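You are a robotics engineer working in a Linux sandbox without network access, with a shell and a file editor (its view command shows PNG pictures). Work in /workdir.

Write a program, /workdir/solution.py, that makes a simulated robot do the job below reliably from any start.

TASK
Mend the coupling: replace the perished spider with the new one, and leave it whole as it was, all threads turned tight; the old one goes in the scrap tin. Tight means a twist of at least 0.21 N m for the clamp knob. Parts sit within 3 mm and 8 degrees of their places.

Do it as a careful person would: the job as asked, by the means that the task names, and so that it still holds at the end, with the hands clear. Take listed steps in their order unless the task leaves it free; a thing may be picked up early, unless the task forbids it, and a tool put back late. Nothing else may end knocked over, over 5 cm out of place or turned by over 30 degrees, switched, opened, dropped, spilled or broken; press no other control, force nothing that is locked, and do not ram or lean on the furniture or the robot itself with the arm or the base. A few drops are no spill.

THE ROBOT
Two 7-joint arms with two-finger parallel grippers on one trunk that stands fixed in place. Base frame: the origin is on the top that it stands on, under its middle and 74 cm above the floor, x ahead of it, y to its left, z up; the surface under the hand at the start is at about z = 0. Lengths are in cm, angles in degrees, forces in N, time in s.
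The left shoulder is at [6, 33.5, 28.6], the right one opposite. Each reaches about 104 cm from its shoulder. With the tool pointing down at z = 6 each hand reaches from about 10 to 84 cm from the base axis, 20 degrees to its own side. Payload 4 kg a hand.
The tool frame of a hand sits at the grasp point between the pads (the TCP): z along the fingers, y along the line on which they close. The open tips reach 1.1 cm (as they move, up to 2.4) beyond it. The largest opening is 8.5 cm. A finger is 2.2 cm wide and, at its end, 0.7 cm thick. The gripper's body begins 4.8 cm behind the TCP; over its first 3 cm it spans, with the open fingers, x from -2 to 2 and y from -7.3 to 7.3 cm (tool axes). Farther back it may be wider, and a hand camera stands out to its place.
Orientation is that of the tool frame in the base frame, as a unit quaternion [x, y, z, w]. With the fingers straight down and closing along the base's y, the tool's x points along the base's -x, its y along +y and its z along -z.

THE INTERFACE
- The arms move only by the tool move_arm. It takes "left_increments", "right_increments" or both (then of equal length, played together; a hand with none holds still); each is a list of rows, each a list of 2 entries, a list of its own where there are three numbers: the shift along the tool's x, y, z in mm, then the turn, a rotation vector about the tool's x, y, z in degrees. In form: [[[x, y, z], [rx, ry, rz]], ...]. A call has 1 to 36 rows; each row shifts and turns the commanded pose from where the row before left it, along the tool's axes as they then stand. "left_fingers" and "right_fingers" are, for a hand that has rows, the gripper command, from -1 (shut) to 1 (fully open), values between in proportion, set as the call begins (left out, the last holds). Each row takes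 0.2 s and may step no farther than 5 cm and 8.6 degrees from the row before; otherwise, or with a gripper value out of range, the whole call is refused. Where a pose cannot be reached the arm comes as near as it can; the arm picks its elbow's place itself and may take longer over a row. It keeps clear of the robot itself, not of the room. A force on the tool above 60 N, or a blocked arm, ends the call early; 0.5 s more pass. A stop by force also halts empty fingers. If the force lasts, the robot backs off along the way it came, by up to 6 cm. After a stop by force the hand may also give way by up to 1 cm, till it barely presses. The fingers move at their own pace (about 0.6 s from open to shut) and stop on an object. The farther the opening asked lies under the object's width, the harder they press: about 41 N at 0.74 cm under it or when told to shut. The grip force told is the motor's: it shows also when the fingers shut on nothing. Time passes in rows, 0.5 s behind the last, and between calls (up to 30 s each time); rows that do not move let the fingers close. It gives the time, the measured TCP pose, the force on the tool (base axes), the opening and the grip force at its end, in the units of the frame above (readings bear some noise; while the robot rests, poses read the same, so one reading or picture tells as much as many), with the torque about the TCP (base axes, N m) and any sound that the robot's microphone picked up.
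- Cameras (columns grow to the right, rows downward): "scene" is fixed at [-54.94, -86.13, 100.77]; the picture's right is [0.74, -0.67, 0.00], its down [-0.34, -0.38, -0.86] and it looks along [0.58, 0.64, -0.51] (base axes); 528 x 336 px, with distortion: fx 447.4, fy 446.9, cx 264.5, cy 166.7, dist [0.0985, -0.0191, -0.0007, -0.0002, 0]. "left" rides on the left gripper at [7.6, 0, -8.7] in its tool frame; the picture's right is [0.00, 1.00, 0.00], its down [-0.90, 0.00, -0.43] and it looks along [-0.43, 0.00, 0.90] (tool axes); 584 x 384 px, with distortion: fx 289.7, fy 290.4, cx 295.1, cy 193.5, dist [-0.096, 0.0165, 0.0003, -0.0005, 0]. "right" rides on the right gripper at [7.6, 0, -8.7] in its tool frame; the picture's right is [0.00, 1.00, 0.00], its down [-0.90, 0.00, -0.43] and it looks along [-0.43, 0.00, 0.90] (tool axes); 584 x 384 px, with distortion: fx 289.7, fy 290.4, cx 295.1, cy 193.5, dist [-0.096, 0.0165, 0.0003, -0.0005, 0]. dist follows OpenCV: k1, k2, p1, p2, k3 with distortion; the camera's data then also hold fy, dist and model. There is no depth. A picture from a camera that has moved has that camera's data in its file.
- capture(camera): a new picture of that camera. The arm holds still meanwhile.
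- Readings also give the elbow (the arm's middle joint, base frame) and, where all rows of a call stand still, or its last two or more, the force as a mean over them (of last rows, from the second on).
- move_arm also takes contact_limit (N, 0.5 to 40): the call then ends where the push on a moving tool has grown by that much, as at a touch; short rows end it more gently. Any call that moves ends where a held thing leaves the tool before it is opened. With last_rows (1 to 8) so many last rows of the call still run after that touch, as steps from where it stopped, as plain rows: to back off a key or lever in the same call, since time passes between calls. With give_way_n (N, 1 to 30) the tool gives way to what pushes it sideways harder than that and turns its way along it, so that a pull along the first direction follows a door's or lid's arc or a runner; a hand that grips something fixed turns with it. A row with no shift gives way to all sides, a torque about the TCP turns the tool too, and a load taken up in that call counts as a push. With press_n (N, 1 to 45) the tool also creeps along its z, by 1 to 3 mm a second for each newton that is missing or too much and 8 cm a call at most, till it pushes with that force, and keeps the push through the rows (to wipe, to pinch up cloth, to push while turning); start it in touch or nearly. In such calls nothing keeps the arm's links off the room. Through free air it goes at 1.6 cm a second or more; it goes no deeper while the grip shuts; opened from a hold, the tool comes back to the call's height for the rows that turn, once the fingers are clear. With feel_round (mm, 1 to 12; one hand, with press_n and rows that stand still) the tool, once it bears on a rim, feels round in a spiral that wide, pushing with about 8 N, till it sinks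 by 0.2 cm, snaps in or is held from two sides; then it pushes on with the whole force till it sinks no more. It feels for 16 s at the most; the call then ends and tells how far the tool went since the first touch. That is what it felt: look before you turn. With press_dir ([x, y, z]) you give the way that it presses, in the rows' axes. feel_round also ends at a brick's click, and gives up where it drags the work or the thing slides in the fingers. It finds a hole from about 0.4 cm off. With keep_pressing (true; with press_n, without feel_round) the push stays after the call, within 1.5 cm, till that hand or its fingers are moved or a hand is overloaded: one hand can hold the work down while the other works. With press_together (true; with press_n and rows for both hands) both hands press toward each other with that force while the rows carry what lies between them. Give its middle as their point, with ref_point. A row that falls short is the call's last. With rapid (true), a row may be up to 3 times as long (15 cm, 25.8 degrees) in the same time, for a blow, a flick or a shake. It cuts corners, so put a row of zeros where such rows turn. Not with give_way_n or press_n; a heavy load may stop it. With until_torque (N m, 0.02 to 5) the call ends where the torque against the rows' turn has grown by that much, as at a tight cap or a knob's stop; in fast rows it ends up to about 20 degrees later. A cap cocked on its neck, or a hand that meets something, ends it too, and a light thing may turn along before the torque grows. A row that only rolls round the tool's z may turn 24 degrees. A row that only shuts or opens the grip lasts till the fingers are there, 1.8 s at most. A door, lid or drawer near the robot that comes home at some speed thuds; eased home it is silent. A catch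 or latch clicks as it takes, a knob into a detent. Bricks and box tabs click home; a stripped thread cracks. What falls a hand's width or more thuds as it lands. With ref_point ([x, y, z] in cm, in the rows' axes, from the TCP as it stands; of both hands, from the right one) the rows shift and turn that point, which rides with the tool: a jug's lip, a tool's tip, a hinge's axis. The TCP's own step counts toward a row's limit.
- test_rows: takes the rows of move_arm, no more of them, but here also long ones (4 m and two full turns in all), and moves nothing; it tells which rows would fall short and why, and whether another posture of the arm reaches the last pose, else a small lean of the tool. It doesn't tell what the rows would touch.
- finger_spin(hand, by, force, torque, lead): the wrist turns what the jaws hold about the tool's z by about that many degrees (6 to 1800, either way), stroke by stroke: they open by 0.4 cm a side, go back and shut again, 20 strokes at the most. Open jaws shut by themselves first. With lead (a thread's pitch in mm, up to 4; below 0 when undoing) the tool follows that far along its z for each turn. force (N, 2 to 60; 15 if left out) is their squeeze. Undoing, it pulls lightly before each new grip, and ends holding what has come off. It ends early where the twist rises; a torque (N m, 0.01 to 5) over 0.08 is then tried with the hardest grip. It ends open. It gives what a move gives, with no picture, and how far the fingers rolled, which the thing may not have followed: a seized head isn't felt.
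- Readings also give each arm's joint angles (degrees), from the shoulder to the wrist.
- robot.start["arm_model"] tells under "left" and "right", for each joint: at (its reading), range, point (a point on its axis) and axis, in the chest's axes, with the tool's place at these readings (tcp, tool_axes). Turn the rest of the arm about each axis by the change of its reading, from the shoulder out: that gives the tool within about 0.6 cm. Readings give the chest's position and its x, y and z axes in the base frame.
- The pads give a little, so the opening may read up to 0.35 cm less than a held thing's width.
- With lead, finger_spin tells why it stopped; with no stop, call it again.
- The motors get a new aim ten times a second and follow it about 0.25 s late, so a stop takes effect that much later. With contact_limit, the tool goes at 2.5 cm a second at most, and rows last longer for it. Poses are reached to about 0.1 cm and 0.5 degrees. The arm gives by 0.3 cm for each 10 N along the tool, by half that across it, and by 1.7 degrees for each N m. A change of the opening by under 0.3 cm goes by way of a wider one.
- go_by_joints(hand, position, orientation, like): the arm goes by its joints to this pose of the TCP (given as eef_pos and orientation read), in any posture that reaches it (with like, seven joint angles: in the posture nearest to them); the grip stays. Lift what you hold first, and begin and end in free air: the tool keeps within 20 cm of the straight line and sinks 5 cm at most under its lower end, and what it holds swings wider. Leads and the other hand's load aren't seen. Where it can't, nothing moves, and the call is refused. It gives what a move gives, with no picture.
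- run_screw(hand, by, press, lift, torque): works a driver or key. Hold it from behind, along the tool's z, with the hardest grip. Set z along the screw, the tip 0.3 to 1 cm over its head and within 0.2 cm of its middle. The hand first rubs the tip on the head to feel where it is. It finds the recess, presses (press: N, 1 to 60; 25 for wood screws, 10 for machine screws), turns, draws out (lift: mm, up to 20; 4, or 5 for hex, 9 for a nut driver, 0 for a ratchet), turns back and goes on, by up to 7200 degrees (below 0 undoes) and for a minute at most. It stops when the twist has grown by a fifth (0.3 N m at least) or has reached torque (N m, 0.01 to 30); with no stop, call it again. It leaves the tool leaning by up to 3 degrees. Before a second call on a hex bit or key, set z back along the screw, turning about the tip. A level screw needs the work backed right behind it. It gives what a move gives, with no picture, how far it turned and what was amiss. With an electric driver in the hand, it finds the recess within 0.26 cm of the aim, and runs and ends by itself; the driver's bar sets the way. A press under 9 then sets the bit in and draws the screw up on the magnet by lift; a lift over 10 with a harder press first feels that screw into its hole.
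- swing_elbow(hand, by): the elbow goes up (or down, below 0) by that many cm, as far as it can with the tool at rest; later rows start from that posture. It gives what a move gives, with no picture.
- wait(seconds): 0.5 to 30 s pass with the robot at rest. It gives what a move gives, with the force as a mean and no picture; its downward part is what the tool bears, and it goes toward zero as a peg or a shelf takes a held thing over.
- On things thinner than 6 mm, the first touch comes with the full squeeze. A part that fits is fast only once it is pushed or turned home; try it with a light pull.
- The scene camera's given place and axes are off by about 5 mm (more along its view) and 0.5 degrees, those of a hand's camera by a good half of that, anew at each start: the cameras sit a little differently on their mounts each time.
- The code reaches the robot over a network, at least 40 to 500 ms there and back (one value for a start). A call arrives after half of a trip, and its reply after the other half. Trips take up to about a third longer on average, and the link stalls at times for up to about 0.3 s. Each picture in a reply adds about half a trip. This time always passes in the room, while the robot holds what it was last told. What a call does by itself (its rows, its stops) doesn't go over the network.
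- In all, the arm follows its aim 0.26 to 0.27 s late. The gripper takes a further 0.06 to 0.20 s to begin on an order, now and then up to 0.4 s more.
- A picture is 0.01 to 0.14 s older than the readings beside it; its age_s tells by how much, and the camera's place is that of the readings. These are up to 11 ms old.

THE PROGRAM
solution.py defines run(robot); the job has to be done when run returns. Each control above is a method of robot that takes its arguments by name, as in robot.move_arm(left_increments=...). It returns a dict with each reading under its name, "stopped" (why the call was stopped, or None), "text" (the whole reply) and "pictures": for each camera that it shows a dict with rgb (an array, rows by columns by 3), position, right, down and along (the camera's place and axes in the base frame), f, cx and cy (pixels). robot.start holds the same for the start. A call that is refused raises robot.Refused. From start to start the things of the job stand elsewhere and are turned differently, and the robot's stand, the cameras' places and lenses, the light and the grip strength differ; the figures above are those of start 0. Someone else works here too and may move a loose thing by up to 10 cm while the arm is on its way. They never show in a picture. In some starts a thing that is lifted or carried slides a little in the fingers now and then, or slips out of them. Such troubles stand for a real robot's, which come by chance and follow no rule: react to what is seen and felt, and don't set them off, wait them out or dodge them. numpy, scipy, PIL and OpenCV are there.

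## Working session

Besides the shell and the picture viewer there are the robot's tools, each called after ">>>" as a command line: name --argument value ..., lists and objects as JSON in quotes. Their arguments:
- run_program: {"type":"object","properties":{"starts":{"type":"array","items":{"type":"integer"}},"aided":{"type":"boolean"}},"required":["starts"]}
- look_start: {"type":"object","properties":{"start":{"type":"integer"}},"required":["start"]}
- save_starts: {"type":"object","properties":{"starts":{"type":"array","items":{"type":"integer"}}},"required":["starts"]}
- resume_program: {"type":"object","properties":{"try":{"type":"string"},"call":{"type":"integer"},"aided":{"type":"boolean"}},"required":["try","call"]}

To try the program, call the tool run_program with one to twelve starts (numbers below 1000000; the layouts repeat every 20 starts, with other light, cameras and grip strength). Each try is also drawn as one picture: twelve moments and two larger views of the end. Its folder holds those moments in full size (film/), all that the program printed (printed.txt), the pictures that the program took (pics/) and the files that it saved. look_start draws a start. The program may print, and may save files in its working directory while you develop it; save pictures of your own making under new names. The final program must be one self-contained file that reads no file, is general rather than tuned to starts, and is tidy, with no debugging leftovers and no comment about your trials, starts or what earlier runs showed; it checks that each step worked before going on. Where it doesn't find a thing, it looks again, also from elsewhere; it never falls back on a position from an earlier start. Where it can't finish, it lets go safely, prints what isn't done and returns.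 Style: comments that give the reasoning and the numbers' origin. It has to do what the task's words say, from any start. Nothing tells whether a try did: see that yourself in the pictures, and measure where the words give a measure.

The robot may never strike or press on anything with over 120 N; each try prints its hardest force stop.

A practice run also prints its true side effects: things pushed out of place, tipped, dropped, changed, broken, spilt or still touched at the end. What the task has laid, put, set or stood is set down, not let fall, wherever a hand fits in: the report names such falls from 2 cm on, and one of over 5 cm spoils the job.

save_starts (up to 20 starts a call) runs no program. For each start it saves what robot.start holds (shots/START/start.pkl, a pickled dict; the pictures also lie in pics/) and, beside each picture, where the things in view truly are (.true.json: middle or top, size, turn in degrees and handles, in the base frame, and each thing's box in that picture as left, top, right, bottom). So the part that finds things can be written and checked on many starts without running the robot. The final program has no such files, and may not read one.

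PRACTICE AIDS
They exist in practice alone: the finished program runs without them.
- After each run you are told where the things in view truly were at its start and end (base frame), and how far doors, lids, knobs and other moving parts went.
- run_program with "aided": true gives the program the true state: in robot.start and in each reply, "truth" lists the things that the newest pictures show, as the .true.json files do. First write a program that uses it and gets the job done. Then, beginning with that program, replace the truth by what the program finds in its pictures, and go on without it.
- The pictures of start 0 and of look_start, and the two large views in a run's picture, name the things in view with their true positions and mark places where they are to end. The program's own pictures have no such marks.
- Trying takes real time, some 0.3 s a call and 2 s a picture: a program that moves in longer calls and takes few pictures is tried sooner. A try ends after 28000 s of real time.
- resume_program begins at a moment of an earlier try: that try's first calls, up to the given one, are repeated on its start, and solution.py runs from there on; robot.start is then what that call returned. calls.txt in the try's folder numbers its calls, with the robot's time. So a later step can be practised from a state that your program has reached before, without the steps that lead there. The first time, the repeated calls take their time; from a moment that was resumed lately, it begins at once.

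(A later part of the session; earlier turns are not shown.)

View /workdir/tmp/scenes0.png

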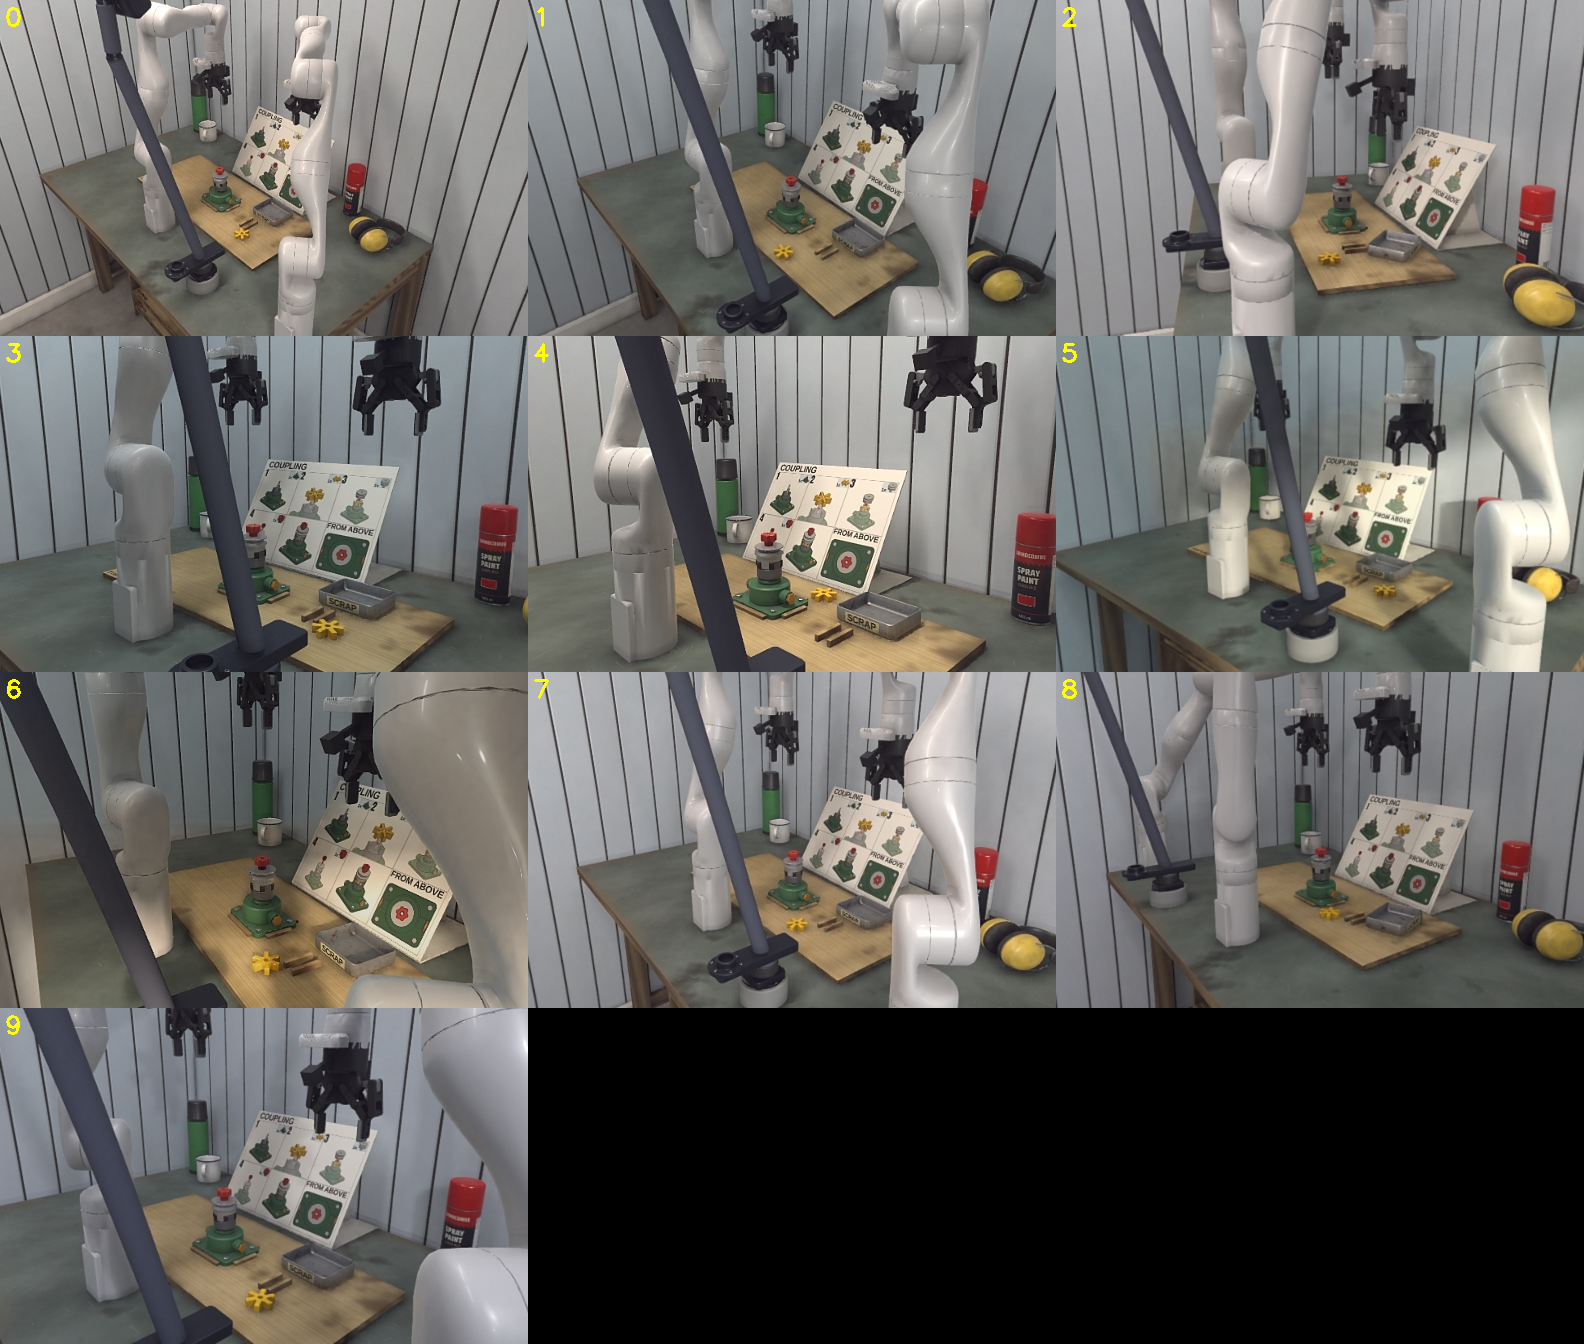

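View /workdir/tmp/scenes1.png

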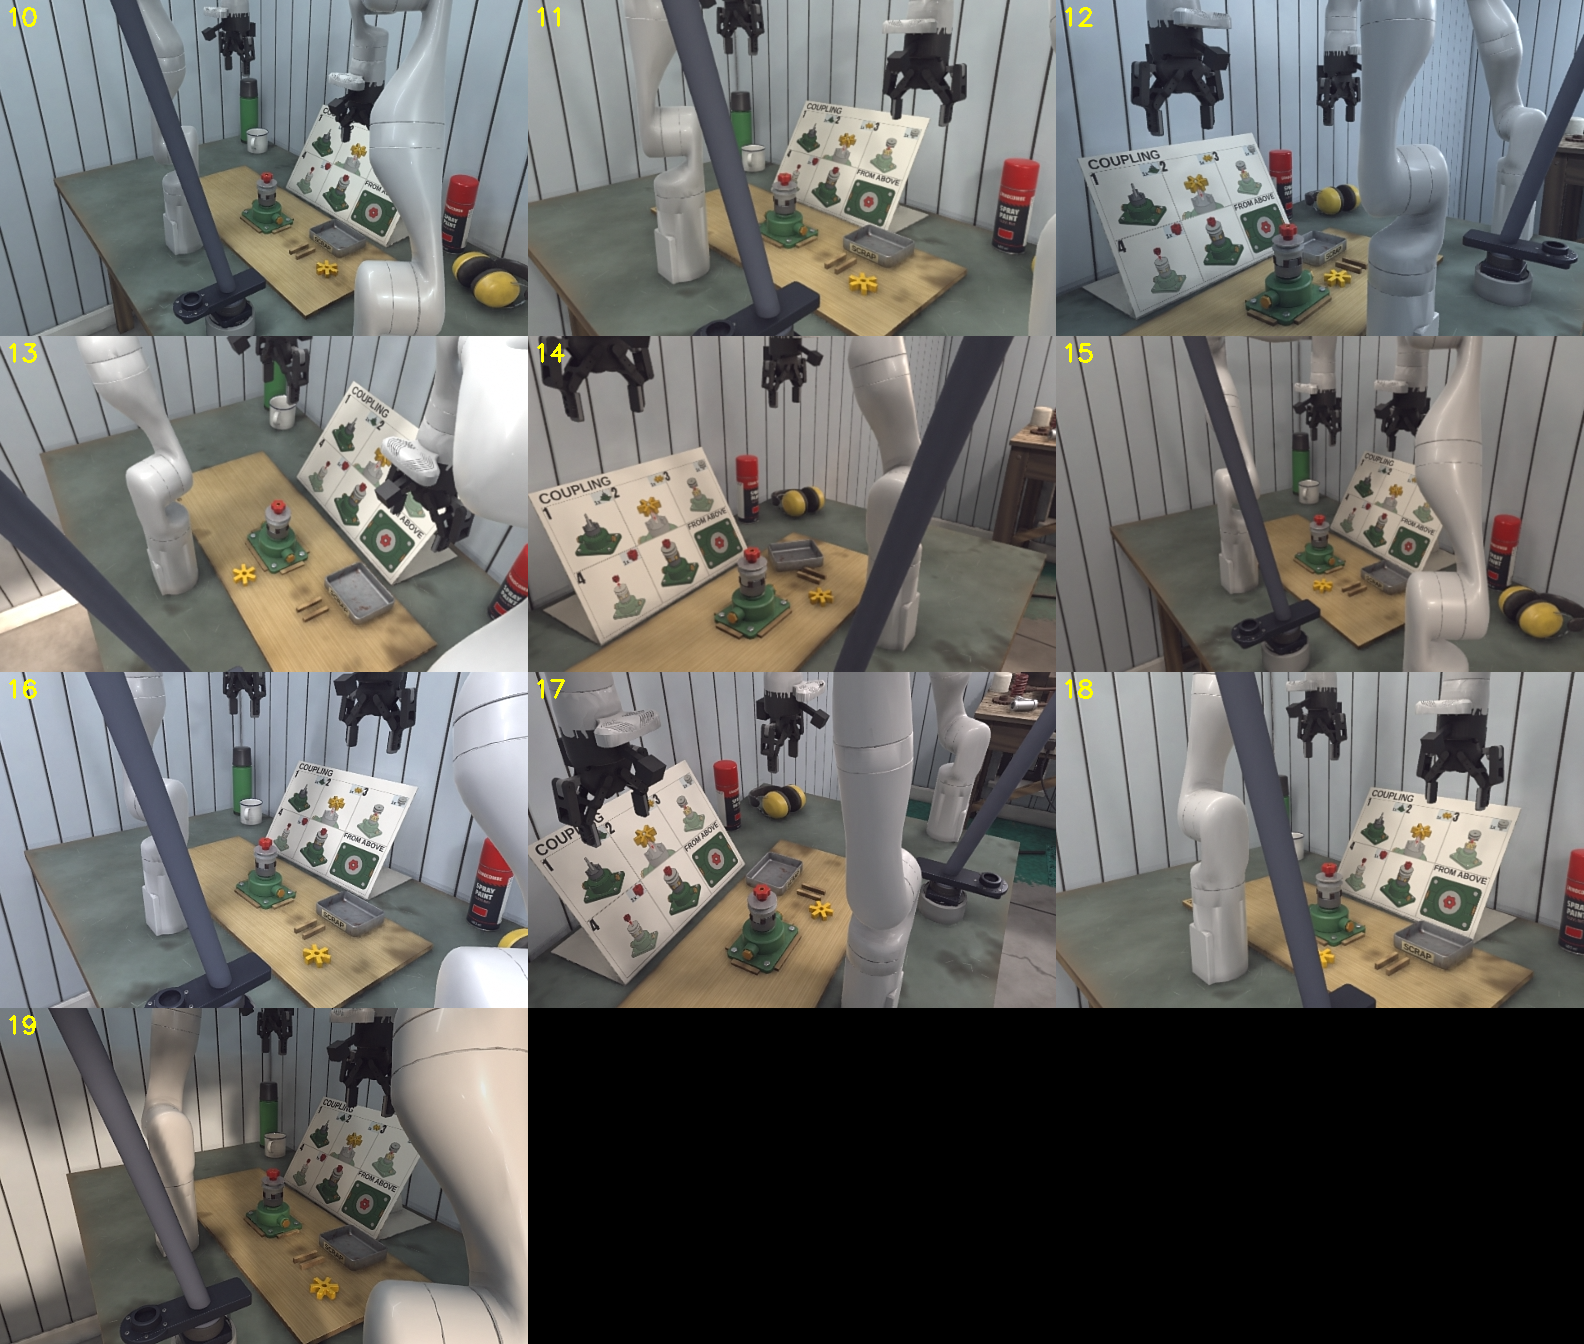

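```bash
cd /workdir && python3 -c "
import pickle,cv2,numpy as np
ims=[]
for s in [2,9,10,13,16,6]:
    d=pickle.load(open(f'shots/{s}/start.pkl','rb'))
    im=d['pictures']['left']['rgb'][::-1,::-1,::-1].copy()
    cv2.putText(im,str(s),(5,25),0,0.8,(0,255,255),2)
    ims.append(im)
cv2.imwrite(f'tmp/a.png',np.vstack([np.hstack(ims[i*3:i*3+3]) for i in range(2)]))
d=pickle.load(open(f'shots/4/start.pkl','rb'))
im=d['pictures']['scene']['rgb'][110:330,190:410,::-1]
cv2.imwrite('tmp/b.png',cv2.resize(im,None,fx=5,fy=5,interpolation=cv2.INTER_CUBIC))
"
```

```text
(no output)
```

View /workdir/tmp/a.png

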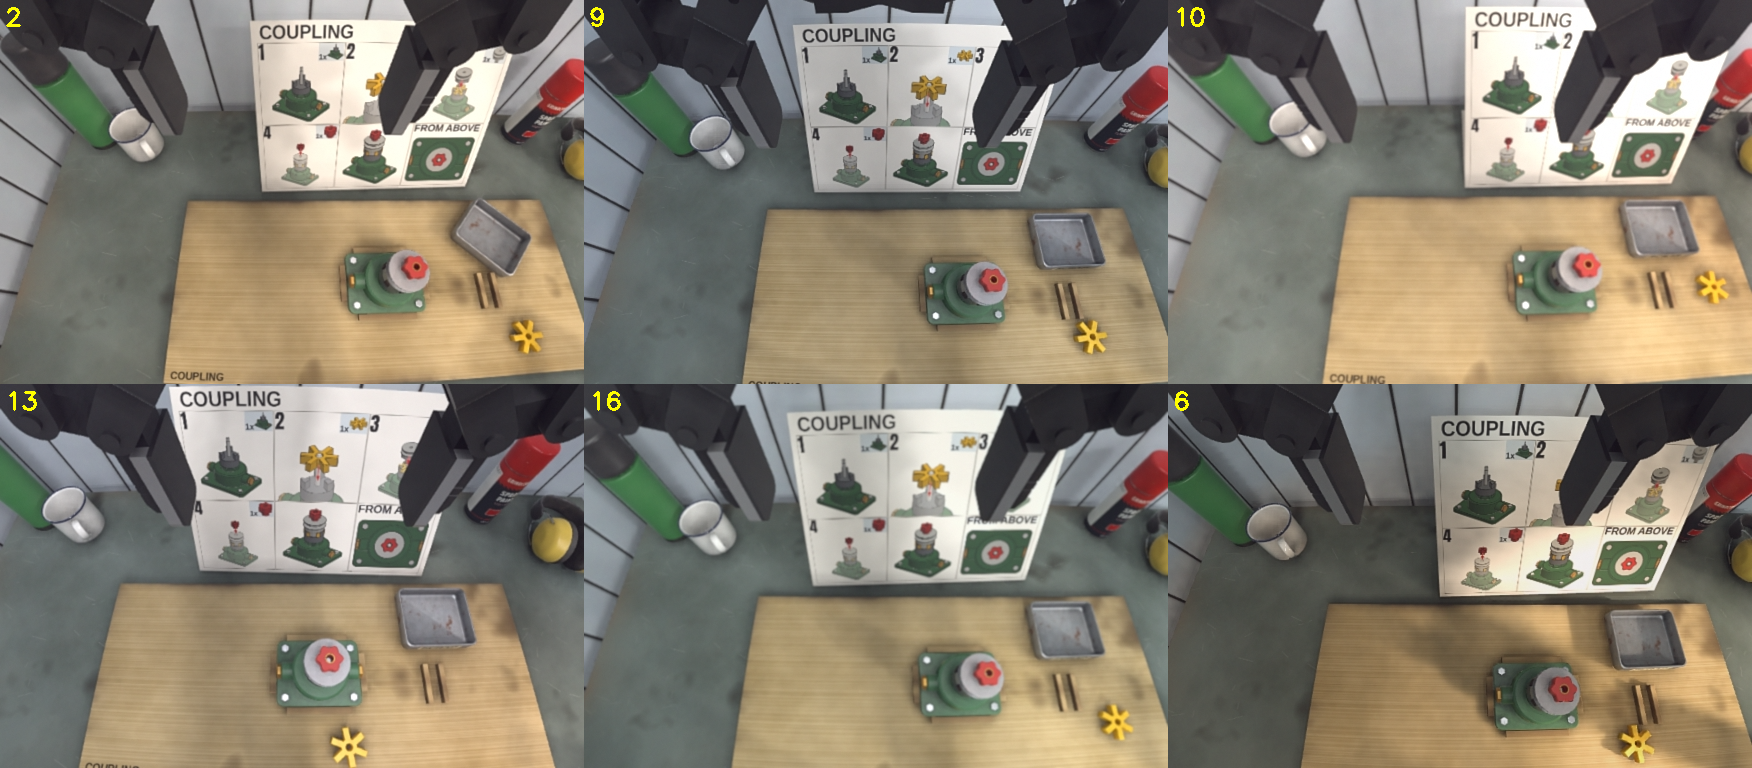

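View /workdir/tmp/b.png

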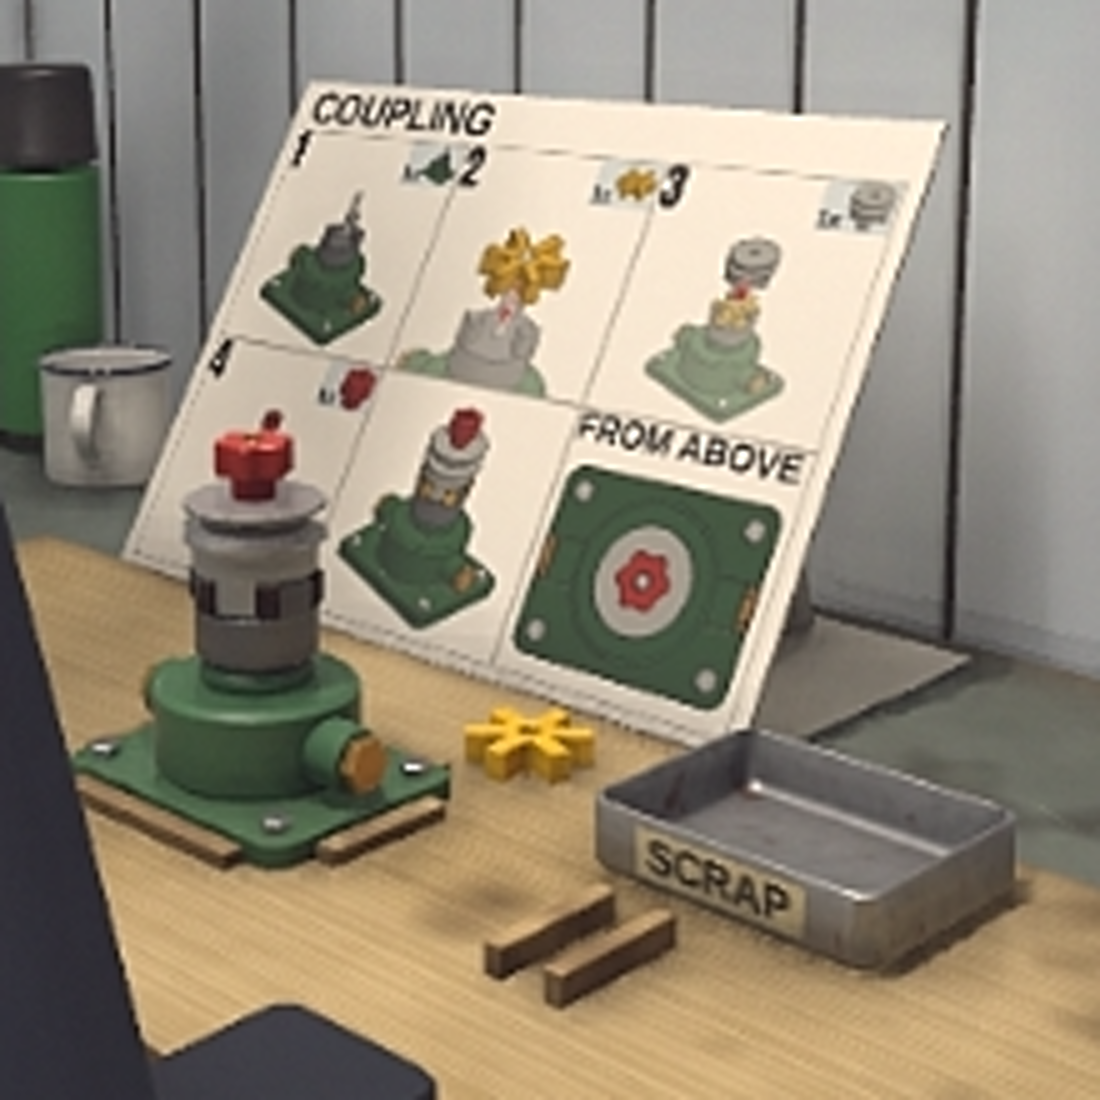

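```bash
mkdir -p /workdir/dev && cd /workdir && cat > dev/lib0.py <<'EOF'
import math, time, pickle
import numpy as np, cv2
from scipy.spatial.transform import Rotation as Rot

def down(yaw=0.0, pitch=0.0):
    """Fingers down; yaw about base z; pitch>0 swings the fingers forward (away from camera side)."""
    R = np.diag([-1.0, 1.0, -1.0])
    return Rot.from_euler('z', yaw, degrees=True).as_matrix() @ Rot.from_euler('y', -pitch, degrees=True).as_matrix() @ R

class Arm:
    def __init__(s, robot, name):
        s.robot, s.name = robot, name
        s.take(robot.start)
    def take(s, r):
        s.r = r
        n = s.name
        s.p = np.array(r[n + '_eef_pos'], float)
        s.R = Rot.from_quat(r[n + '_orientation']).as_matrix()
        s.f = np.array(r[n + '_contact_force']); s.t = np.array(r[n + '_ft_torque'])
        s.w = r[n + '_gripper_width']; s.q = r[n + '_joint angles']
        return r
    def rows(s, p, R, step=3.5, turn=8.0, nmin=1):
        d = np.asarray(p, float) - s.p
        rv = Rot.from_matrix(s.R.T @ R).as_rotvec()
        n = max(nmin, int(math.ceil(np.linalg.norm(d) / step)), int(math.ceil(np.degrees(np.linalg.norm(rv)) / turn)))
        out = []
        for i in range(n):
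            Ri = s.R @ Rot.from_rotvec(rv * i / n).as_matrix()
            out.append([(Ri.T @ d / n * 10).tolist(), np.degrees(rv / n).tolist()])
        return out
    def go(s, p, R=None, fingers=None, step=3.5, turn=8.0, nmin=1, **kw):
        R = s.R if R is None else R
        rows = s.rows(p, R, step, turn, nmin)
        for i in range(0, len(rows), 36):
            s.move(rows[i:i + 36], fingers, **kw)
        s.log('go', np.round(p, 2), 'err', np.round(s.p - p, 2), 'rot err %.2f' % np.degrees(Rot.from_matrix(s.R.T @ R).magnitude()))
        return s.r
    def move(s, rows, fingers=None, **kw):
        a = {s.name + '_increments': rows}
        if fingers is not None: a[s.name + '_fingers'] = fingers
        return s.take(s.robot.move_arm(**a, **kw))
    def grip(s, v, n=1):
        s.move([[[0, 0, 0], [0, 0, 0]]] * n, v); s.log('grip', v)
    def log(s, *a):
        print('[%.1f]' % s.r['clock'], s.name, *a, '| p', s.p, 'f', s.f, 't', s.t, 'w', s.w, 'q', s.q, 'stop', s.r['stopped'])
    def shot(s, tag, cam=None):
        cam = cam or s.name
        r = s.robot.capture(camera=cam)
        pic = r['pictures'][cam]
        pickle.dump(dict(pic=pic, p=s.p, R=s.R, truth=r.get('truth')), open(tag + '.pkl', 'wb'))
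        return pic
    def cam_pose(s, target, dist, yaw, elev):
        """tool pose that puts the camera dist from target looking at it with elevation elev (90=straight down)"""
        R = down(yaw, (90 - elev) - 25.4)
        along = R @ np.array([-0.429, 0, 0.903])
        c = np.asarray(target) - along * dist
        return c - R @ np.array([7.6, 0, -8.7]), R
def truth(r, name):
    for t in r['truth']['things'] if isinstance(r['truth'], dict) else r['truth']:
        if t['name'] == name: return t
EOF
cat > dev/e1.py <<'EOF'
def run(robot):
    import os
    print(os.getcwd(), os.listdir('.'))
    print(robot.start.keys(), type(robot.start['truth']))
    L = Arm(robot, 'left'); Rr = Arm(robot, 'right')
    c = np.array([29.5, 29, 0])
    r = L.go([29.5, 29, 30], down(0))
    print(r['text']); print(r.keys(), r['pictures'].keys())
    L.shot('a0')
    L.go([29.5, 29, 20], down(0)); L.shot('a1')
    L.go([33.5, 29, 20], down(0)); L.shot('a2')
    L.go([36, 29, 24], down(0, -25.4)); L.shot('a3')
    L.go([40, 20, 30], down(0, 25)); L.shot('a4')
    L.go([35, 45, 35], down(0, 0))
    # side views with the right arm
    Rr.go([30, 5, 30], down(70))
    for tag, (d, yaw, el) in dict(b0=(20, 70, 45), b1=(19, 70, 25), b2=(19, 70, 10)).items():
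        p, R = Rr.cam_pose([29.5, 29, 12], d, yaw, el)
        Rr.go(p, R); Rr.shot(tag)
    Rr.go([25, 8, 25], down(70))
    Rr.go([21.8, 7.4, 8], down(70)); Rr.shot('c0')
    Rr.go([29, 11, 10], down(70)); Rr.shot('c1')
    print(robot.test_rows(right_increments=Rr.rows([29.5, 29, 25], down(70), 100, 100)))
EOF
cat dev/lib0.py dev/e1.py > solution.py
```

```text
(no output)
```

>>> run_program --starts '[0]' --aided true

```text
start 0: the program ran to its end; ended at 30 s after 24 calls; force stops 0; side effects: none; picture: runs/002_start0/film.png
truly, at the start (base frame, cm): new spider middle [21.8, 7.4, 2.1], turned 24.0 degrees; pulley hub middle [29.5, 29.0, 11.3], turned -90.0 degrees; clamp knob middle [29.5, 29.0, 14.6], turned -90.0 degrees; perished spider middle [29.5, 29.0, 9.9], turned -90.0 degrees; cpl scrap top [38.0, 9.0, 1.8], turned -90.0 degrees; lid middle [62.5, -8.0, 17.3], turned -90.0 degrees; spray can middle [62.5, -8.0, 8.9], turned -90.0 degrees; scrap tin middle [38.0, 9.0, 2.8], turned -90.0 degrees; coupling leaflet middle [56.7, 23.5, 13.3], turned -91.0 degrees; oil pump middle [29.5, 29.0, 7.8], turned -90.0 degrees; coupling board middle [29.5, 29.0, 1.3], turned -90.0 degrees; ear defenders middle [56.5, -24.0, 4.1], turned -110.0 degrees
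truly, at the end (base frame, cm): new spider middle [21.8, 7.4, 2.1], turned 24.0 degrees; pulley hub middle [29.5, 29.0, 11.3], turned -90.0 degrees; clamp knob middle [29.5, 29.0, 14.6], turned -90.0 degrees; cpl scrap top [38.0, 9.0, 1.8], turned -90.0 degrees; scrap tin middle [38.0, 9.0, 2.8], turned -90.0 degrees; oil pump middle [29.5, 29.0, 7.8], turned -90.0 degrees; coupling board middle [29.5, 29.0, 1.3], turned -90.0 degrees; coupling leaflet middle [56.7, 23.5, 13.3], turned -91.0 degrees; spray can middle [62.5, -8.0, 8.9], turned -90.0 degrees; lid middle [62.5, -8.0, 17.3], turned -90.0 degrees; ear defenders middle [56.5, -24.0, 4.1], turned -110.0 degrees
 [27.51 23.54 18.17] err [0.11 0.09 0.02] rot err 0.28 | p [27.62 23.63 18.19] f [-0.3  0.2  0.4] t [ 0.    0.   -0.03] w 8.52 q [60.8, 29.1, -10.9, 109.5, 63.6, 4.9, 119.5] stop None
[21.3] right go [27.03 22.22 16.45] err [-0.02 -0.07  0.08] rot err 0.23 | p [27.01 22.15 16.53] f [0.1 0.  0. ] t [ 0.    0.   -0.02] w 8.52 q [91.9, 35.8, 32.6, 127.6, 24.6, -38.7, 148.2] stop None
[25.0] right go [25  8 25] err [ 0.1   0.13 -0.15] rot err 0.38 | p [25.1   8.13 24.85] f [0.1 0.3 0. ] t [0.   0.03 0.02] w 8.52 q [28.7, 34.8, -60.5, 88.1, 31.1, 75.0, 157.1] stop None
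[27.4] right go [21.8  7.4  8. ] err [ 0.02  0.07 -0.11] rot err 0.31 | p [21.82  7.47  7.89] f [-0.1  0.2  0.1] t [ 0.02 -0.03 -0.01] w 8.52 q [37.3, 45.6, -49.5, 105.4, 44.7, 51.0, 141.1] stop None
[29.9] right go [29 11 10] err [ 0.01 -0.09 -0.01] rot err 0.34 | p [29.01 10.91  9.99] f [-0.2 -0.9 -0.2] t [0.01 0.   0.03] w 8.52 q [33.4, 49.6, -51.0, 91.7, 42.9, 60.3, 153.3] stop None
{'stopped': None, 'text': 'every row is in reach', 'every row is in reach': '', 'truth': [{'name': 'new spider', 'centre': [21.8, 7.4, 2.1], 'size': [5.0, 5.3, 1.4], 'yaw': 24.0, 'tilt': 0, 'foot_top_z': [1.4, 2.8]}, {'name': 'pulley hub', 'centre': [29.5, 29.0, 11.3], 'size': [5.7, 5.6, 4.1], 'yaw': -90.0, 'tilt': 0, 'foot_top_z': [9.3, 13.4]}, {'name': 'clamp knob', 'centre': [29.5, 29.0, 14.6], 'size': [3.1, 3.1, 2.4], 'yaw': -90.0, 'tilt': 0, 'foot_top_z': [13.4, 15.8]}, {'name': 'cpl scrap', 'top': [38.0, 9.0, 1.8], 'size': [11.4, 9.4], 'yaw': -90.0}, {'name': 'scrap tin', 'centre': [38.0, 9.0, 2.8], 'size': [12.0, 10.0, 2.8], 'yaw': -90.0, 'tilt': 0, 'foot_top_z': [1.4, 4.2]}, {'name': 'oil pump', 'centre': [29.5, 29.0, 7.8], 'size': [13.0, 10.0, 12.8], 'yaw': -90.0, 'tilt': 0, 'foot_top_z': [1.4, 14.2]}, {'name': 'coupling board', 'centre': [29.5, 29.0, 1.3], 'size': [72.0, 31.0, 2.6], 'yaw': -90.0, 'tilt': 0, 'foot_top_z': [0.0, 2.6]}, {'name': 'coupling leaflet', 'centre': [56.7, 23.5, 13.3], 'size': [42.0, 19.3, 26.5], 'yaw': -91.0, 'tilt': 0, 'foot_top_z': [0.0, 26.5]}, {'name': 'spray can', 'centre': [62.5, -8.0, 8.9], 'size': [6.6, 6.6, 17.9], 'yaw': -90.0, 'tilt': 0, 'foot_top_z': [0.0, 17.9]}, {'name': 'lid', 'centre': [62.5, -8.0, 17.3], 'size': [6.6, 6.6, 5.1], 'yaw': -90.0, 'tilt': 0, 'foot_top_z': [14.7, 19.9]}, {'name': 'ear defenders', 'centre': [56.5, -24.0, 4.1], 'size':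 [12.6, 19.1, 8.2], 'yaw': -110.0, 'tilt': 0, 'foot_top_z': [0.0, 8.2], 'handles': [[64.9, -27.1, 1.7]]}], 'pictures': {}}
```

```bash
cd /workdir && ls -R runs/002_start0 | head -80; cut -c1-400 runs/002_start0/printed.txt | head -60; cat runs/002_start0/calls.txt | cut -c1-200 | head
```

```text
runs/002_start0:
a0.pkl
a1.pkl
a2.pkl
a3.pkl
a4.pkl
b0.pkl
b1.pkl
b2.pkl
c0.pkl
c1.pkl
calls.txt
film
film.png
pics
printed.txt
solution.py

runs/002_start0/film:
00_0s.png
01_6s.png
02_6s.png
03_12s.png
04_12s.png
05_19s.png
06_19s.png
07_25s.png
08_25s.png
09_30s.png
10_30s.png
11_30s.png

runs/002_start0/pics:
000_left.json
000_left.png
000_right.json
000_right.png
000_scene.json
000_scene.png
002_left.json
002_left.png
004_left.json
004_left.png
007_left.json
007_left.png
009_left.json
009_left.png
011_left.json
011_left.png
016_right.json
016_right.png
019_right.json
019_right.png
021_right.json
021_right.png
025_right.json
025_right.png
027_right.json
027_right.png
/workdir/runs/002_start0 ['.link', 'solution.py', 'printed.txt', 'pics']
dict_keys(['stopped', 'text', 'clock', 'left_eef_pos', 'left_orientation', 'left_contact_force', 'left_ft_torque', 'left_gripper_width', 'left_grip_force', 'left_joint angles', 'left_elbow', 'right_eef_pos', 'right_orientation', 'right_contact_force', 'right_ft_torque', 'right_gripper_width', 'right_grip_force', 'right_joint angles', 'right_elbow', 'chest position', 'chest axes', 'truth', 'picture
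[2.9] left go [29.5 29.  30. ] err [ 0.01  0.18 -0.08] rot err 0.26 | p [29.51 29.18 29.92] f [ 0.1 -0.3  0.4] t [ 0.03 -0.03 -0.01] w 8.52 q [-45.2, -11.3, -43.5, 114.7, -7.9, 73.7, -175.5] stop None
clock: 2.9
left_eef_pos: [29.51, 29.18, 29.92]
left_orientation: [0.0, 1.0, 0.002, 0.001]
left_contact_force: [0.1, -0.3, 0.4]
left_ft_torque: [0.03, -0.03, -0.01]
left_gripper_width: 8.52
left_grip_force: 0.0
left_joint angles: [-45.2, -11.3, -43.5, 114.7, -7.9, 73.7, -175.5]
left_elbow: [-0.68, 27.33, 69.66]
right_eef_pos: [45.94, 2.33, 37.39]
right_orientation: [0.001, 1.0, 0.0, 0.0]
right_contact_force: [0.0, 0.6, -0.2]
right_ft_torque: [0.02, -0.03, -0.02]
right_gripper_width: 8.52
right_grip_force: 0.1
right_joint angles: [40.2, 31.8, -2.5, 50.9, 1.3, 97.3, 137.8]
right_elbow: [23.21, -19.04, 64.33]
left joints allow a turn about the tool's z of: [360.0, -80.0]
chest position: [-0.01, -0.0, 28.58]
chest axes: [[1.0, 0.0, 0.0], [0.0, 1.0, 0.0], [0.0, 0.0, 1.0]]
dict_keys(['stopped', 'text', 'clock', 'left_eef_pos', 'left_orientation', 'left_contact_force', 'left_ft_torque', 'left_gripper_width', 'left_grip_force', 'left_joint angles', 'left_elbow', 'right_eef_pos', 'right_orientation', 'right_contact_force', 'right_ft_torque', 'right_gripper_width', 'right_grip_force', 'right_joint angles', 'right_elbow', "left joints allow a turn about the tool's z of",
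[4.5] left go [29.5 29.  20. ] err [-0.06 -0.18  0.18] rot err 0.11 | p [29.44 28.82 20.18] f [ 0.4 -0.4 -0.4] t [ 0.01  0.05 -0.01] w 8.52 q [-87.4, -7.0, -87.8, 127.9, -8.8, 52.7, -175.0] stop None
[5.8] left go [33.5 29.  20. ] err [ 0.24 -0.04 -0.13] rot err 0.16 | p [33.74 28.96 19.87] f [1.2 0.  0.5] t [-0.02  0.03 -0.01] w 8.52 q [-110.3, -17.3, -100.8, 122.4, -20.5, 56.1, -159.1] stop None
[7.4] left go [36 29 24] err [-0.25  0.03  0.09] rot err 0.76 | p [35.75 29.03 24.09] f [0.4 0.7 0.1] t [ 0.    0.04 -0.02] w 8.52 q [-136.9, -34.9, -114.7, 96.3, -21.8, 93.2, -151.9] stop None
[9.6] left go [40 20 30] err [ 0.07 -0.04 -0.05] rot err 0.61 | p [40.07 19.96 29.95] f [ 0.4 -0.6  0.4] t [0.04 0.01 0.03] w 8.52 q [-73.1, -36.3, -61.7, 117.3, -41.1, 59.9, -155.7] stop None
[12.1] left go [35 45 35] err [ 0.03  0.01 -0.07] rot err 0.41 | p [35.03 45.01 34.93] f [0.3 0.2 0.7] t [ 0.03 -0.03 -0.01] w 8.52 q [-92.6, 7.9, -77.2, 96.7, 7.4, 81.7, -165.4] stop None
[14.7] right go [30  5 30] err [ 0.06 -0.06 -0.05] rot err 0.17 | p [30.06  4.94 29.95] f [0.1 0.4 0.2] t [ 0.01  0.   -0.03] w 8.52 q [27.7, 26.3, -46.4, 82.4, 19.1, 79.2, 175.4] stop None
[16.8] right go [28.11 25.18 20.49] err [-0.2  -0.06  0.01] rot err 0.06 | p [27.91 25.12 20.5 ] f [-0.6 -0.3  0.3] t [0.02 0.   0.  ] w 8.52 q [45.4, 41.0, -42.7, 81.1, 37.5, 51.0, 154.1] stop None
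[18.6] right go [27.51 23.54 18.17] err [0.11 0.09 0.02] rot err 0.28 | p [27.62 23.63 18.19] f [-0.3  0.2  0.4] t [ 0.    0.   -0.03] w 8.52 q [60.8, 29.1, -10.9, 109.5, 63.6, 4.9, 119.5] stop None
[21.3] right go [27.03 22.22 16.45] err [-0.02 -0.07  0.08] rot err 0.23 | p [27.01 22.15 16.53] f [0.1 0.  0. ] t [ 0.    0.   -0.02] w 8.52 q [91.9, 35.8, 32.6, 127.6, 24.6, -38.7, 148.2] stop None
[25.0] right go [25  8 25] err [ 0.1   0.13 -0.15] rot err 0.38 | p [25.1   8.13 24.85] f [0.1 0.3 0. ] t [0.   0.03 0.02] w 8.52 q [28.7, 34.8, -60.5, 88.1, 31.1, 75.0, 157.1] stop None
[27.4] right go [21.8  7.4  8. ] err [ 0.02  0.07 -0.11] rot err 0.31 | p [21.82  7.47  7.89] f [-0.1  0.2  0.1] t [ 0.02 -0.03 -0.01] w 8.52 q [37.3, 45.6, -49.5, 105.4, 44.7, 51.0, 141.1] stop None
[29.9] right go [29 11 10] err [ 0.01 -0.09 -0.01] rot err 0.34 | p [29.01 10.91  9.99] f [-0.2 -0.9 -0.2] t [0.01 0.   0.03] w 8.52 q [33.4, 49.6, -51.0, 91.7, 42.9, 60.3, 153.3] stop None
{'stopped': None, 'text': 'every row is in reach', 'every row is in reach': '', 'truth': [{'name': 'new spider', 'centre': [21.8, 7.4, 2.1], 'size': [5.0, 5.3, 1.4], 'yaw': 24.0, 'tilt': 0, 'foot_top_z': [1.4, 2.8]}, {'name': 'pulley hub', 'centre': [29.5, 29.0, 11.3], 'size': [5.7, 5.6, 4.1], 'yaw': -90.0, 'tilt': 0, 'foot_top_z': [9.3, 13.4]}, {'name': 'clamp knob', 'centre': [29.5, 29.0, 14.6],
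1 2.9 s move_arm
2 3.0 s capture
3 4.5 s move_arm
4 4.7 s capture
5 5.8 s move_arm
6 5.9 s capture
7 7.4 s move_arm
8 7.5 s capture
9 9.6 s move_arm
10 9.7 s capture
```

```bash
cd /workdir && cat > dev/mont.py <<'EOF'
import sys,pickle,cv2,numpy as np,os
# usage: mont.py out cols scale file...
out,cols,scale=sys.argv[1],int(sys.argv[2]),float(sys.argv[3])
ims=[]
for f in sys.argv[4:]:
    if f.endswith('.pkl'):
        im=pickle.load(open(f,'rb'))['pic']['rgb'][:,:,::-1].copy()
    else: im=cv2.imread(f)
    if im.shape[:2]!=(384,584): im=cv2.resize(im,(584,384))
    im=cv2.resize(im,None,fx=scale,fy=scale,interpolation=cv2.INTER_CUBIC if scale>1 else cv2.INTER_AREA)
    cv2.putText(im,'/'.join(f.split('/')[-3:]).replace('pics/','').replace('runs/','')[:-4],(5,15),0,0.45,(0,255,255),1)
    ims.append(im)
while len(ims)%cols: ims.append(np.zeros_like(ims[0]))
cv2.imwrite(out,np.vstack([np.hstack(ims[i:i+cols]) for i in range(0,len(ims),cols)]))
EOF
python3 dev/mont.py tmp/a.png 3 1 runs/002_start0/{a0,a1,a2,a3,a4,b0,b1,b2,c0}.pkl
```

```text
(no output)
```

View /workdir/tmp/a.png

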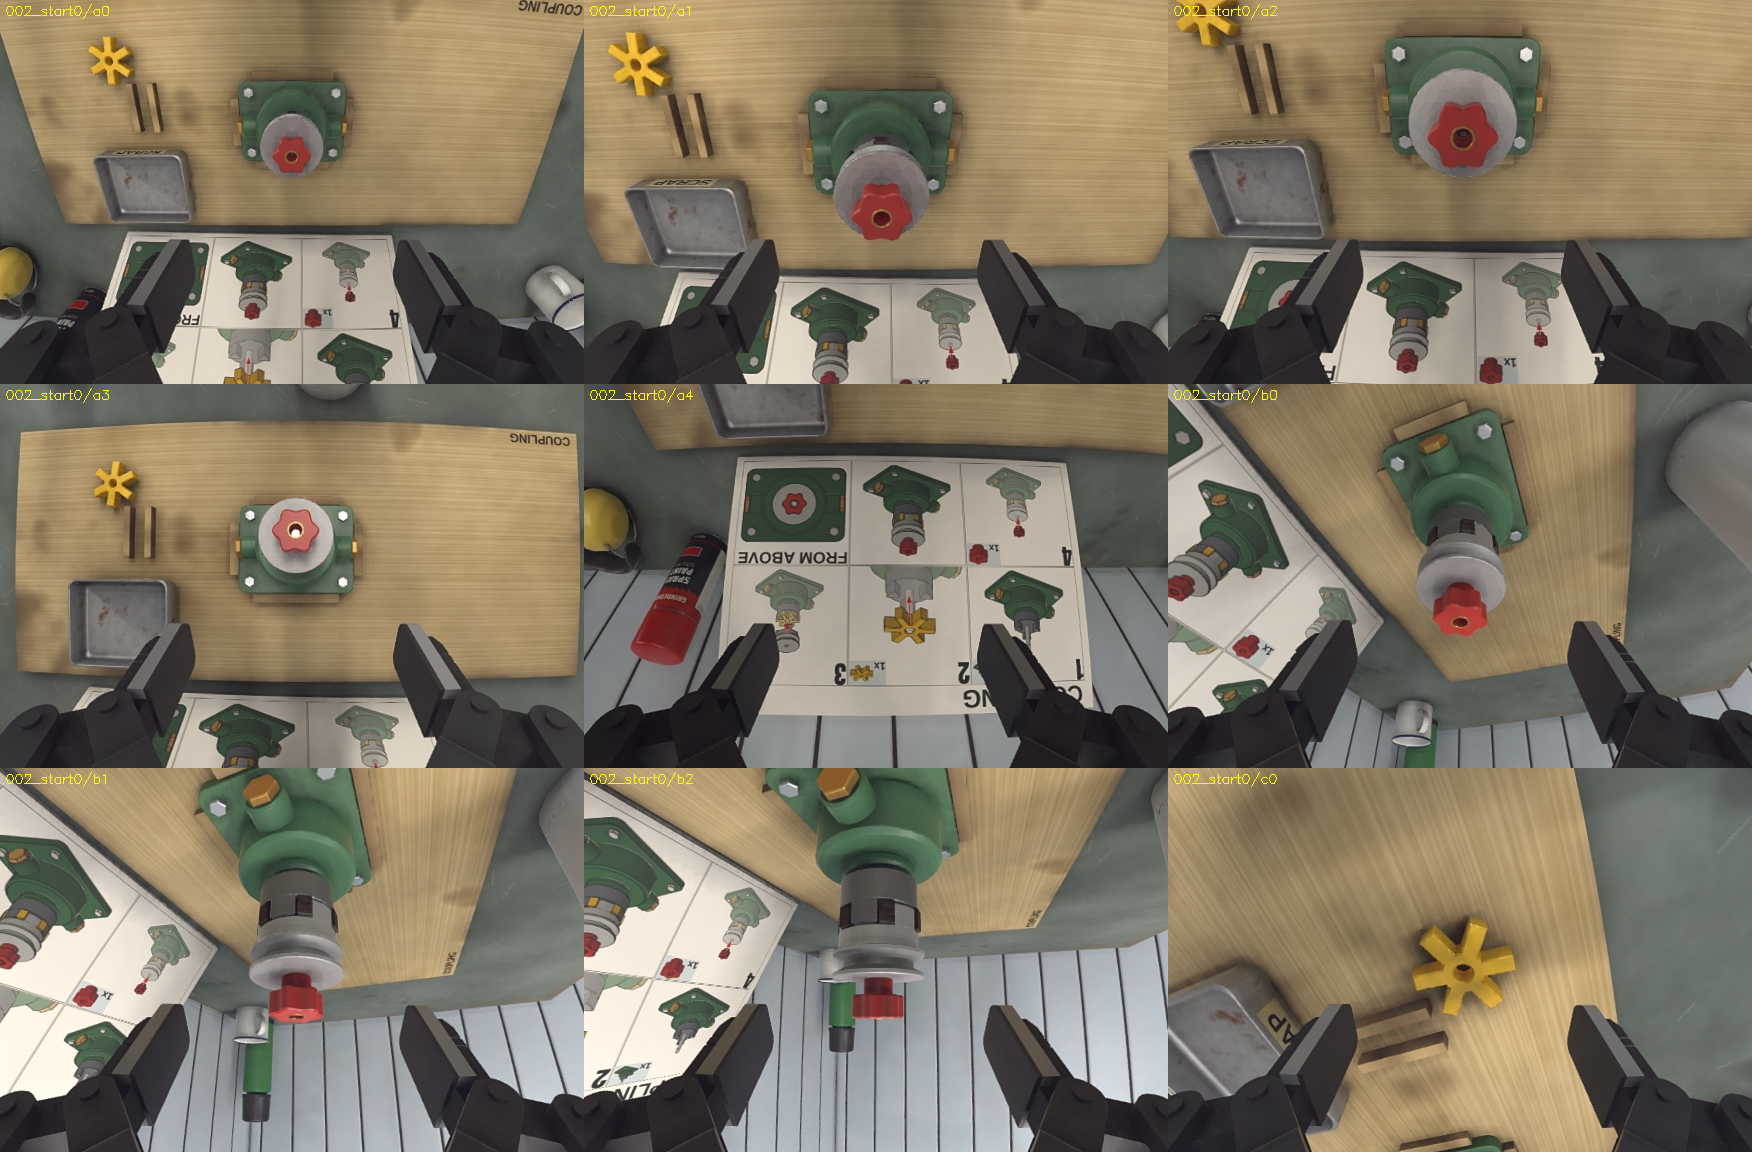

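```bash
cd /workdir && cat > dev/vis.py <<'EOF'
import pickle,cv2,numpy as np,json
def load(f):
    if f.endswith('.pkl'): return pickle.load(open(f,'rb'))['pic']
    p=json.load(open(f[:-4]+'.json'))
    p={k:(np.array(v) if isinstance(v,list) else v) for k,v in p.items()}
    p['rgb']=cv2.imread(f)[:,:,::-1].copy()
    return p
def proj(p,X):
    X=np.asarray(X,float)-p['position']
    z=X@p['along']; x=X@p['right']/z; y=X@p['down']/z
    k1,k2,p1,p2,k3=p['dist']; r2=x*x+y*y; g=1+r2*(k1+r2*(k2+r2*k3))
    xd=x*g+2*p1*x*y+p2*(r2+2*x*x); yd=y*g+p1*(r2+2*y*y)+2*p2*x*y
    return np.stack([p['f']*xd+p['cx'],p['fy']*yd+p['cy']],-1)
def ortho(p,c,u,v,half,res):
    n=int(2*half/res); a=(np.arange(n)-(n-1)/2)*res
    X=np.asarray(c,float)+a[None,:,None]*np.asarray(u)+a[:,None,None]*np.asarray(v)
    uv=proj(p,X).astype(np.float32)
    return cv2.remap(p['rgb'],uv[...,0],uv[...,1],cv2.INTER_CUBIC)
def grid(im,half,res,step=1.0,c0=(0,0),sgn=(1,1)):
    im=im[:,:,::-1].copy(); n=im.shape[0]
    ov=im.copy()
    for k in np.arange(-int(half),int(half)+1,step):
        q=int(round((n-1)/2+k/res))
        cv2.line(ov,(q,0),(q,n),(255,255,0),1); cv2.line(ov,(0,q),(n,q),(255,255,0),1)
        cv2.putText(im,'%g'%(c0[0]+sgn[0]*k),(q+2,12),0,0.4,(0,255,255),1);cv2.putText(im,'%g'%(c0[1]+sgn[1]*k),(2,q-2),0,0.4,(0,255,255),1)
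    return cv2.addWeighted(im,0.75,ov,0.25,0)
EOF
python3 -c "
import sys; sys.path.insert(0,'dev')
from vis import *
p=load('runs/002_start0/b2.pkl'); print(p['position'])
u=-np.array(p['right']); u[2]=0
a=grid(ortho(p,[29.5,29,12],u,[0,0,-1],5,0.0125),5,0.0125,1,(0,12),(1,-1))
p=load('runs/002_start0/c0.pkl')
b=grid(ortho(p,[21.8,7.4,2.8],[1,0,0],[0,-1,0],5,0.0125),5,0.0125,1,(0,0),(1,-1))
cv2.imwrite('tmp/a.png',np.hstack([a,b]))
"
```

```text
[23.13 11.33 15.24]
```

View /workdir/tmp/a.png

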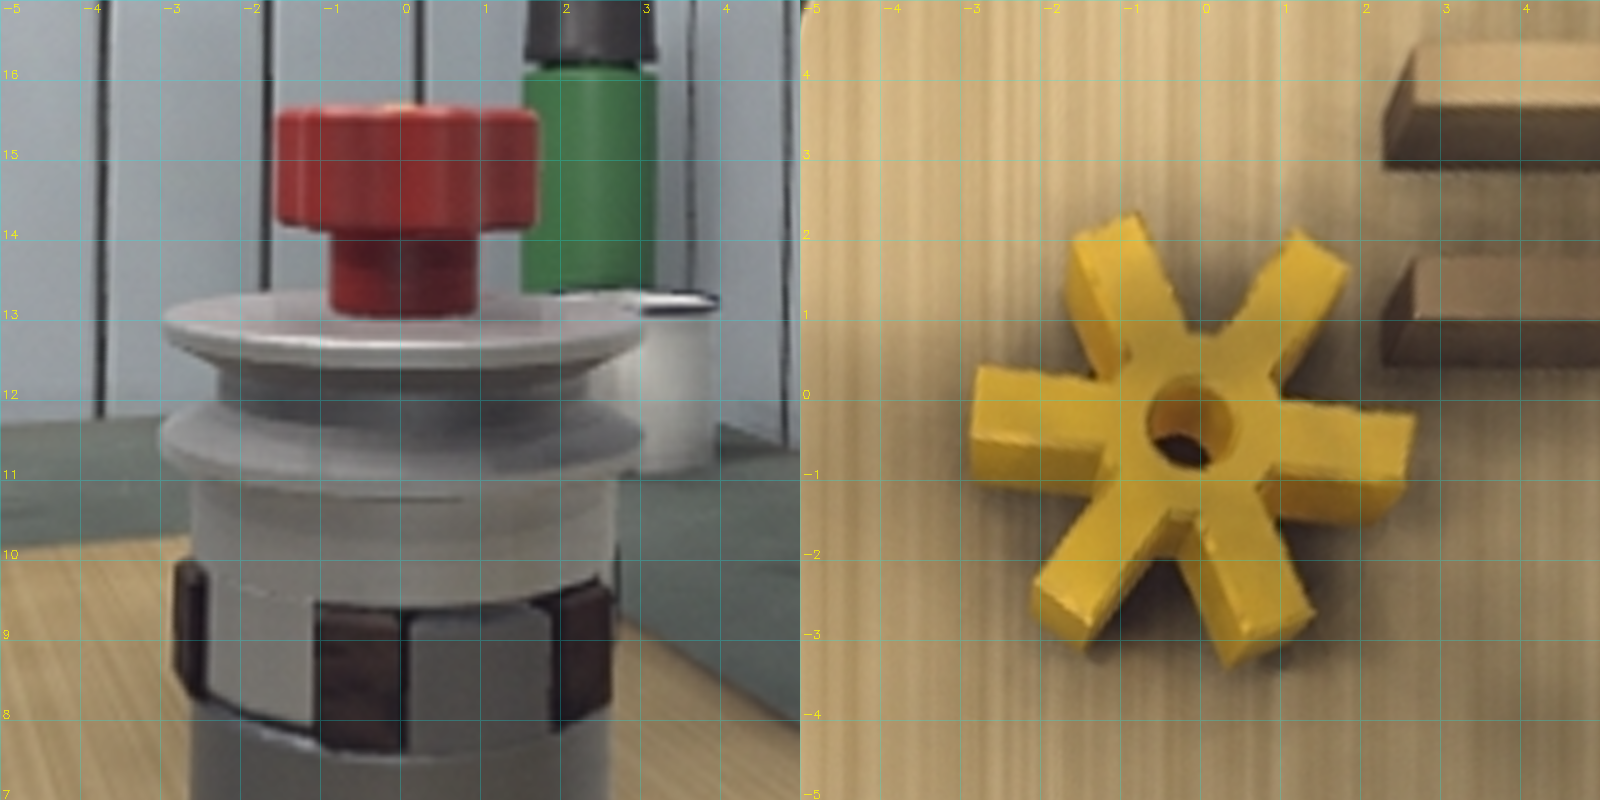

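```bash
cd /workdir && cat >> dev/lib0.py <<'EOF'
def extra(r):
    return [l for l in r['text'].split('\n') if not l.startswith(('left_', 'right_', 'chest', 'clock'))]
def tr(r, *names):
    for t in r.get('truth', []):
        if t['name'] in names: print('   TRUE', t['name'], t.get('centre'), t['yaw'], t.get('tilt'), t.get('foot_top_z'))
ALL = ('clamp knob', 'pulley hub', 'perished spider', 'new spider', 'oil pump')
def settle(A, p, R, n=3, tol=0.04):
    for i in range(n):
        A.go(p, R, step=2.5)
        if np.linalg.norm(A.p - p) < tol: break
EOF
cat > dev/e2.py <<'EOF'
def run(robot):
    L = Arm(robot, 'left')
    R = down(-150)
    L.go([29.5, 29, 26], down(-90), fingers=0.2)
    L.go([29.5, 29, 21], R)
    settle(L, [29.5, 29, 19], R); L.shot('a0')
    settle(L, [29.5, 29, 16.2], R); L.shot('a1')
    for i in range(6):
        r = L.take(robot.finger_spin(hand='left', by=-360, force=20, lead=-1.5))
        L.log('spin', extra(r), r['left_grip_force'], Rot.from_matrix(L.R).as_euler('xyz', degrees=True).round(1))
        L.shot('s%d' % i)
        tr(robot.capture(camera='scene'), *ALL)
        if 'off' in ' '.join(extra(r)): break
EOF
cat dev/lib0.py dev/e2.py > solution.py
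```

```text
(no output)
```

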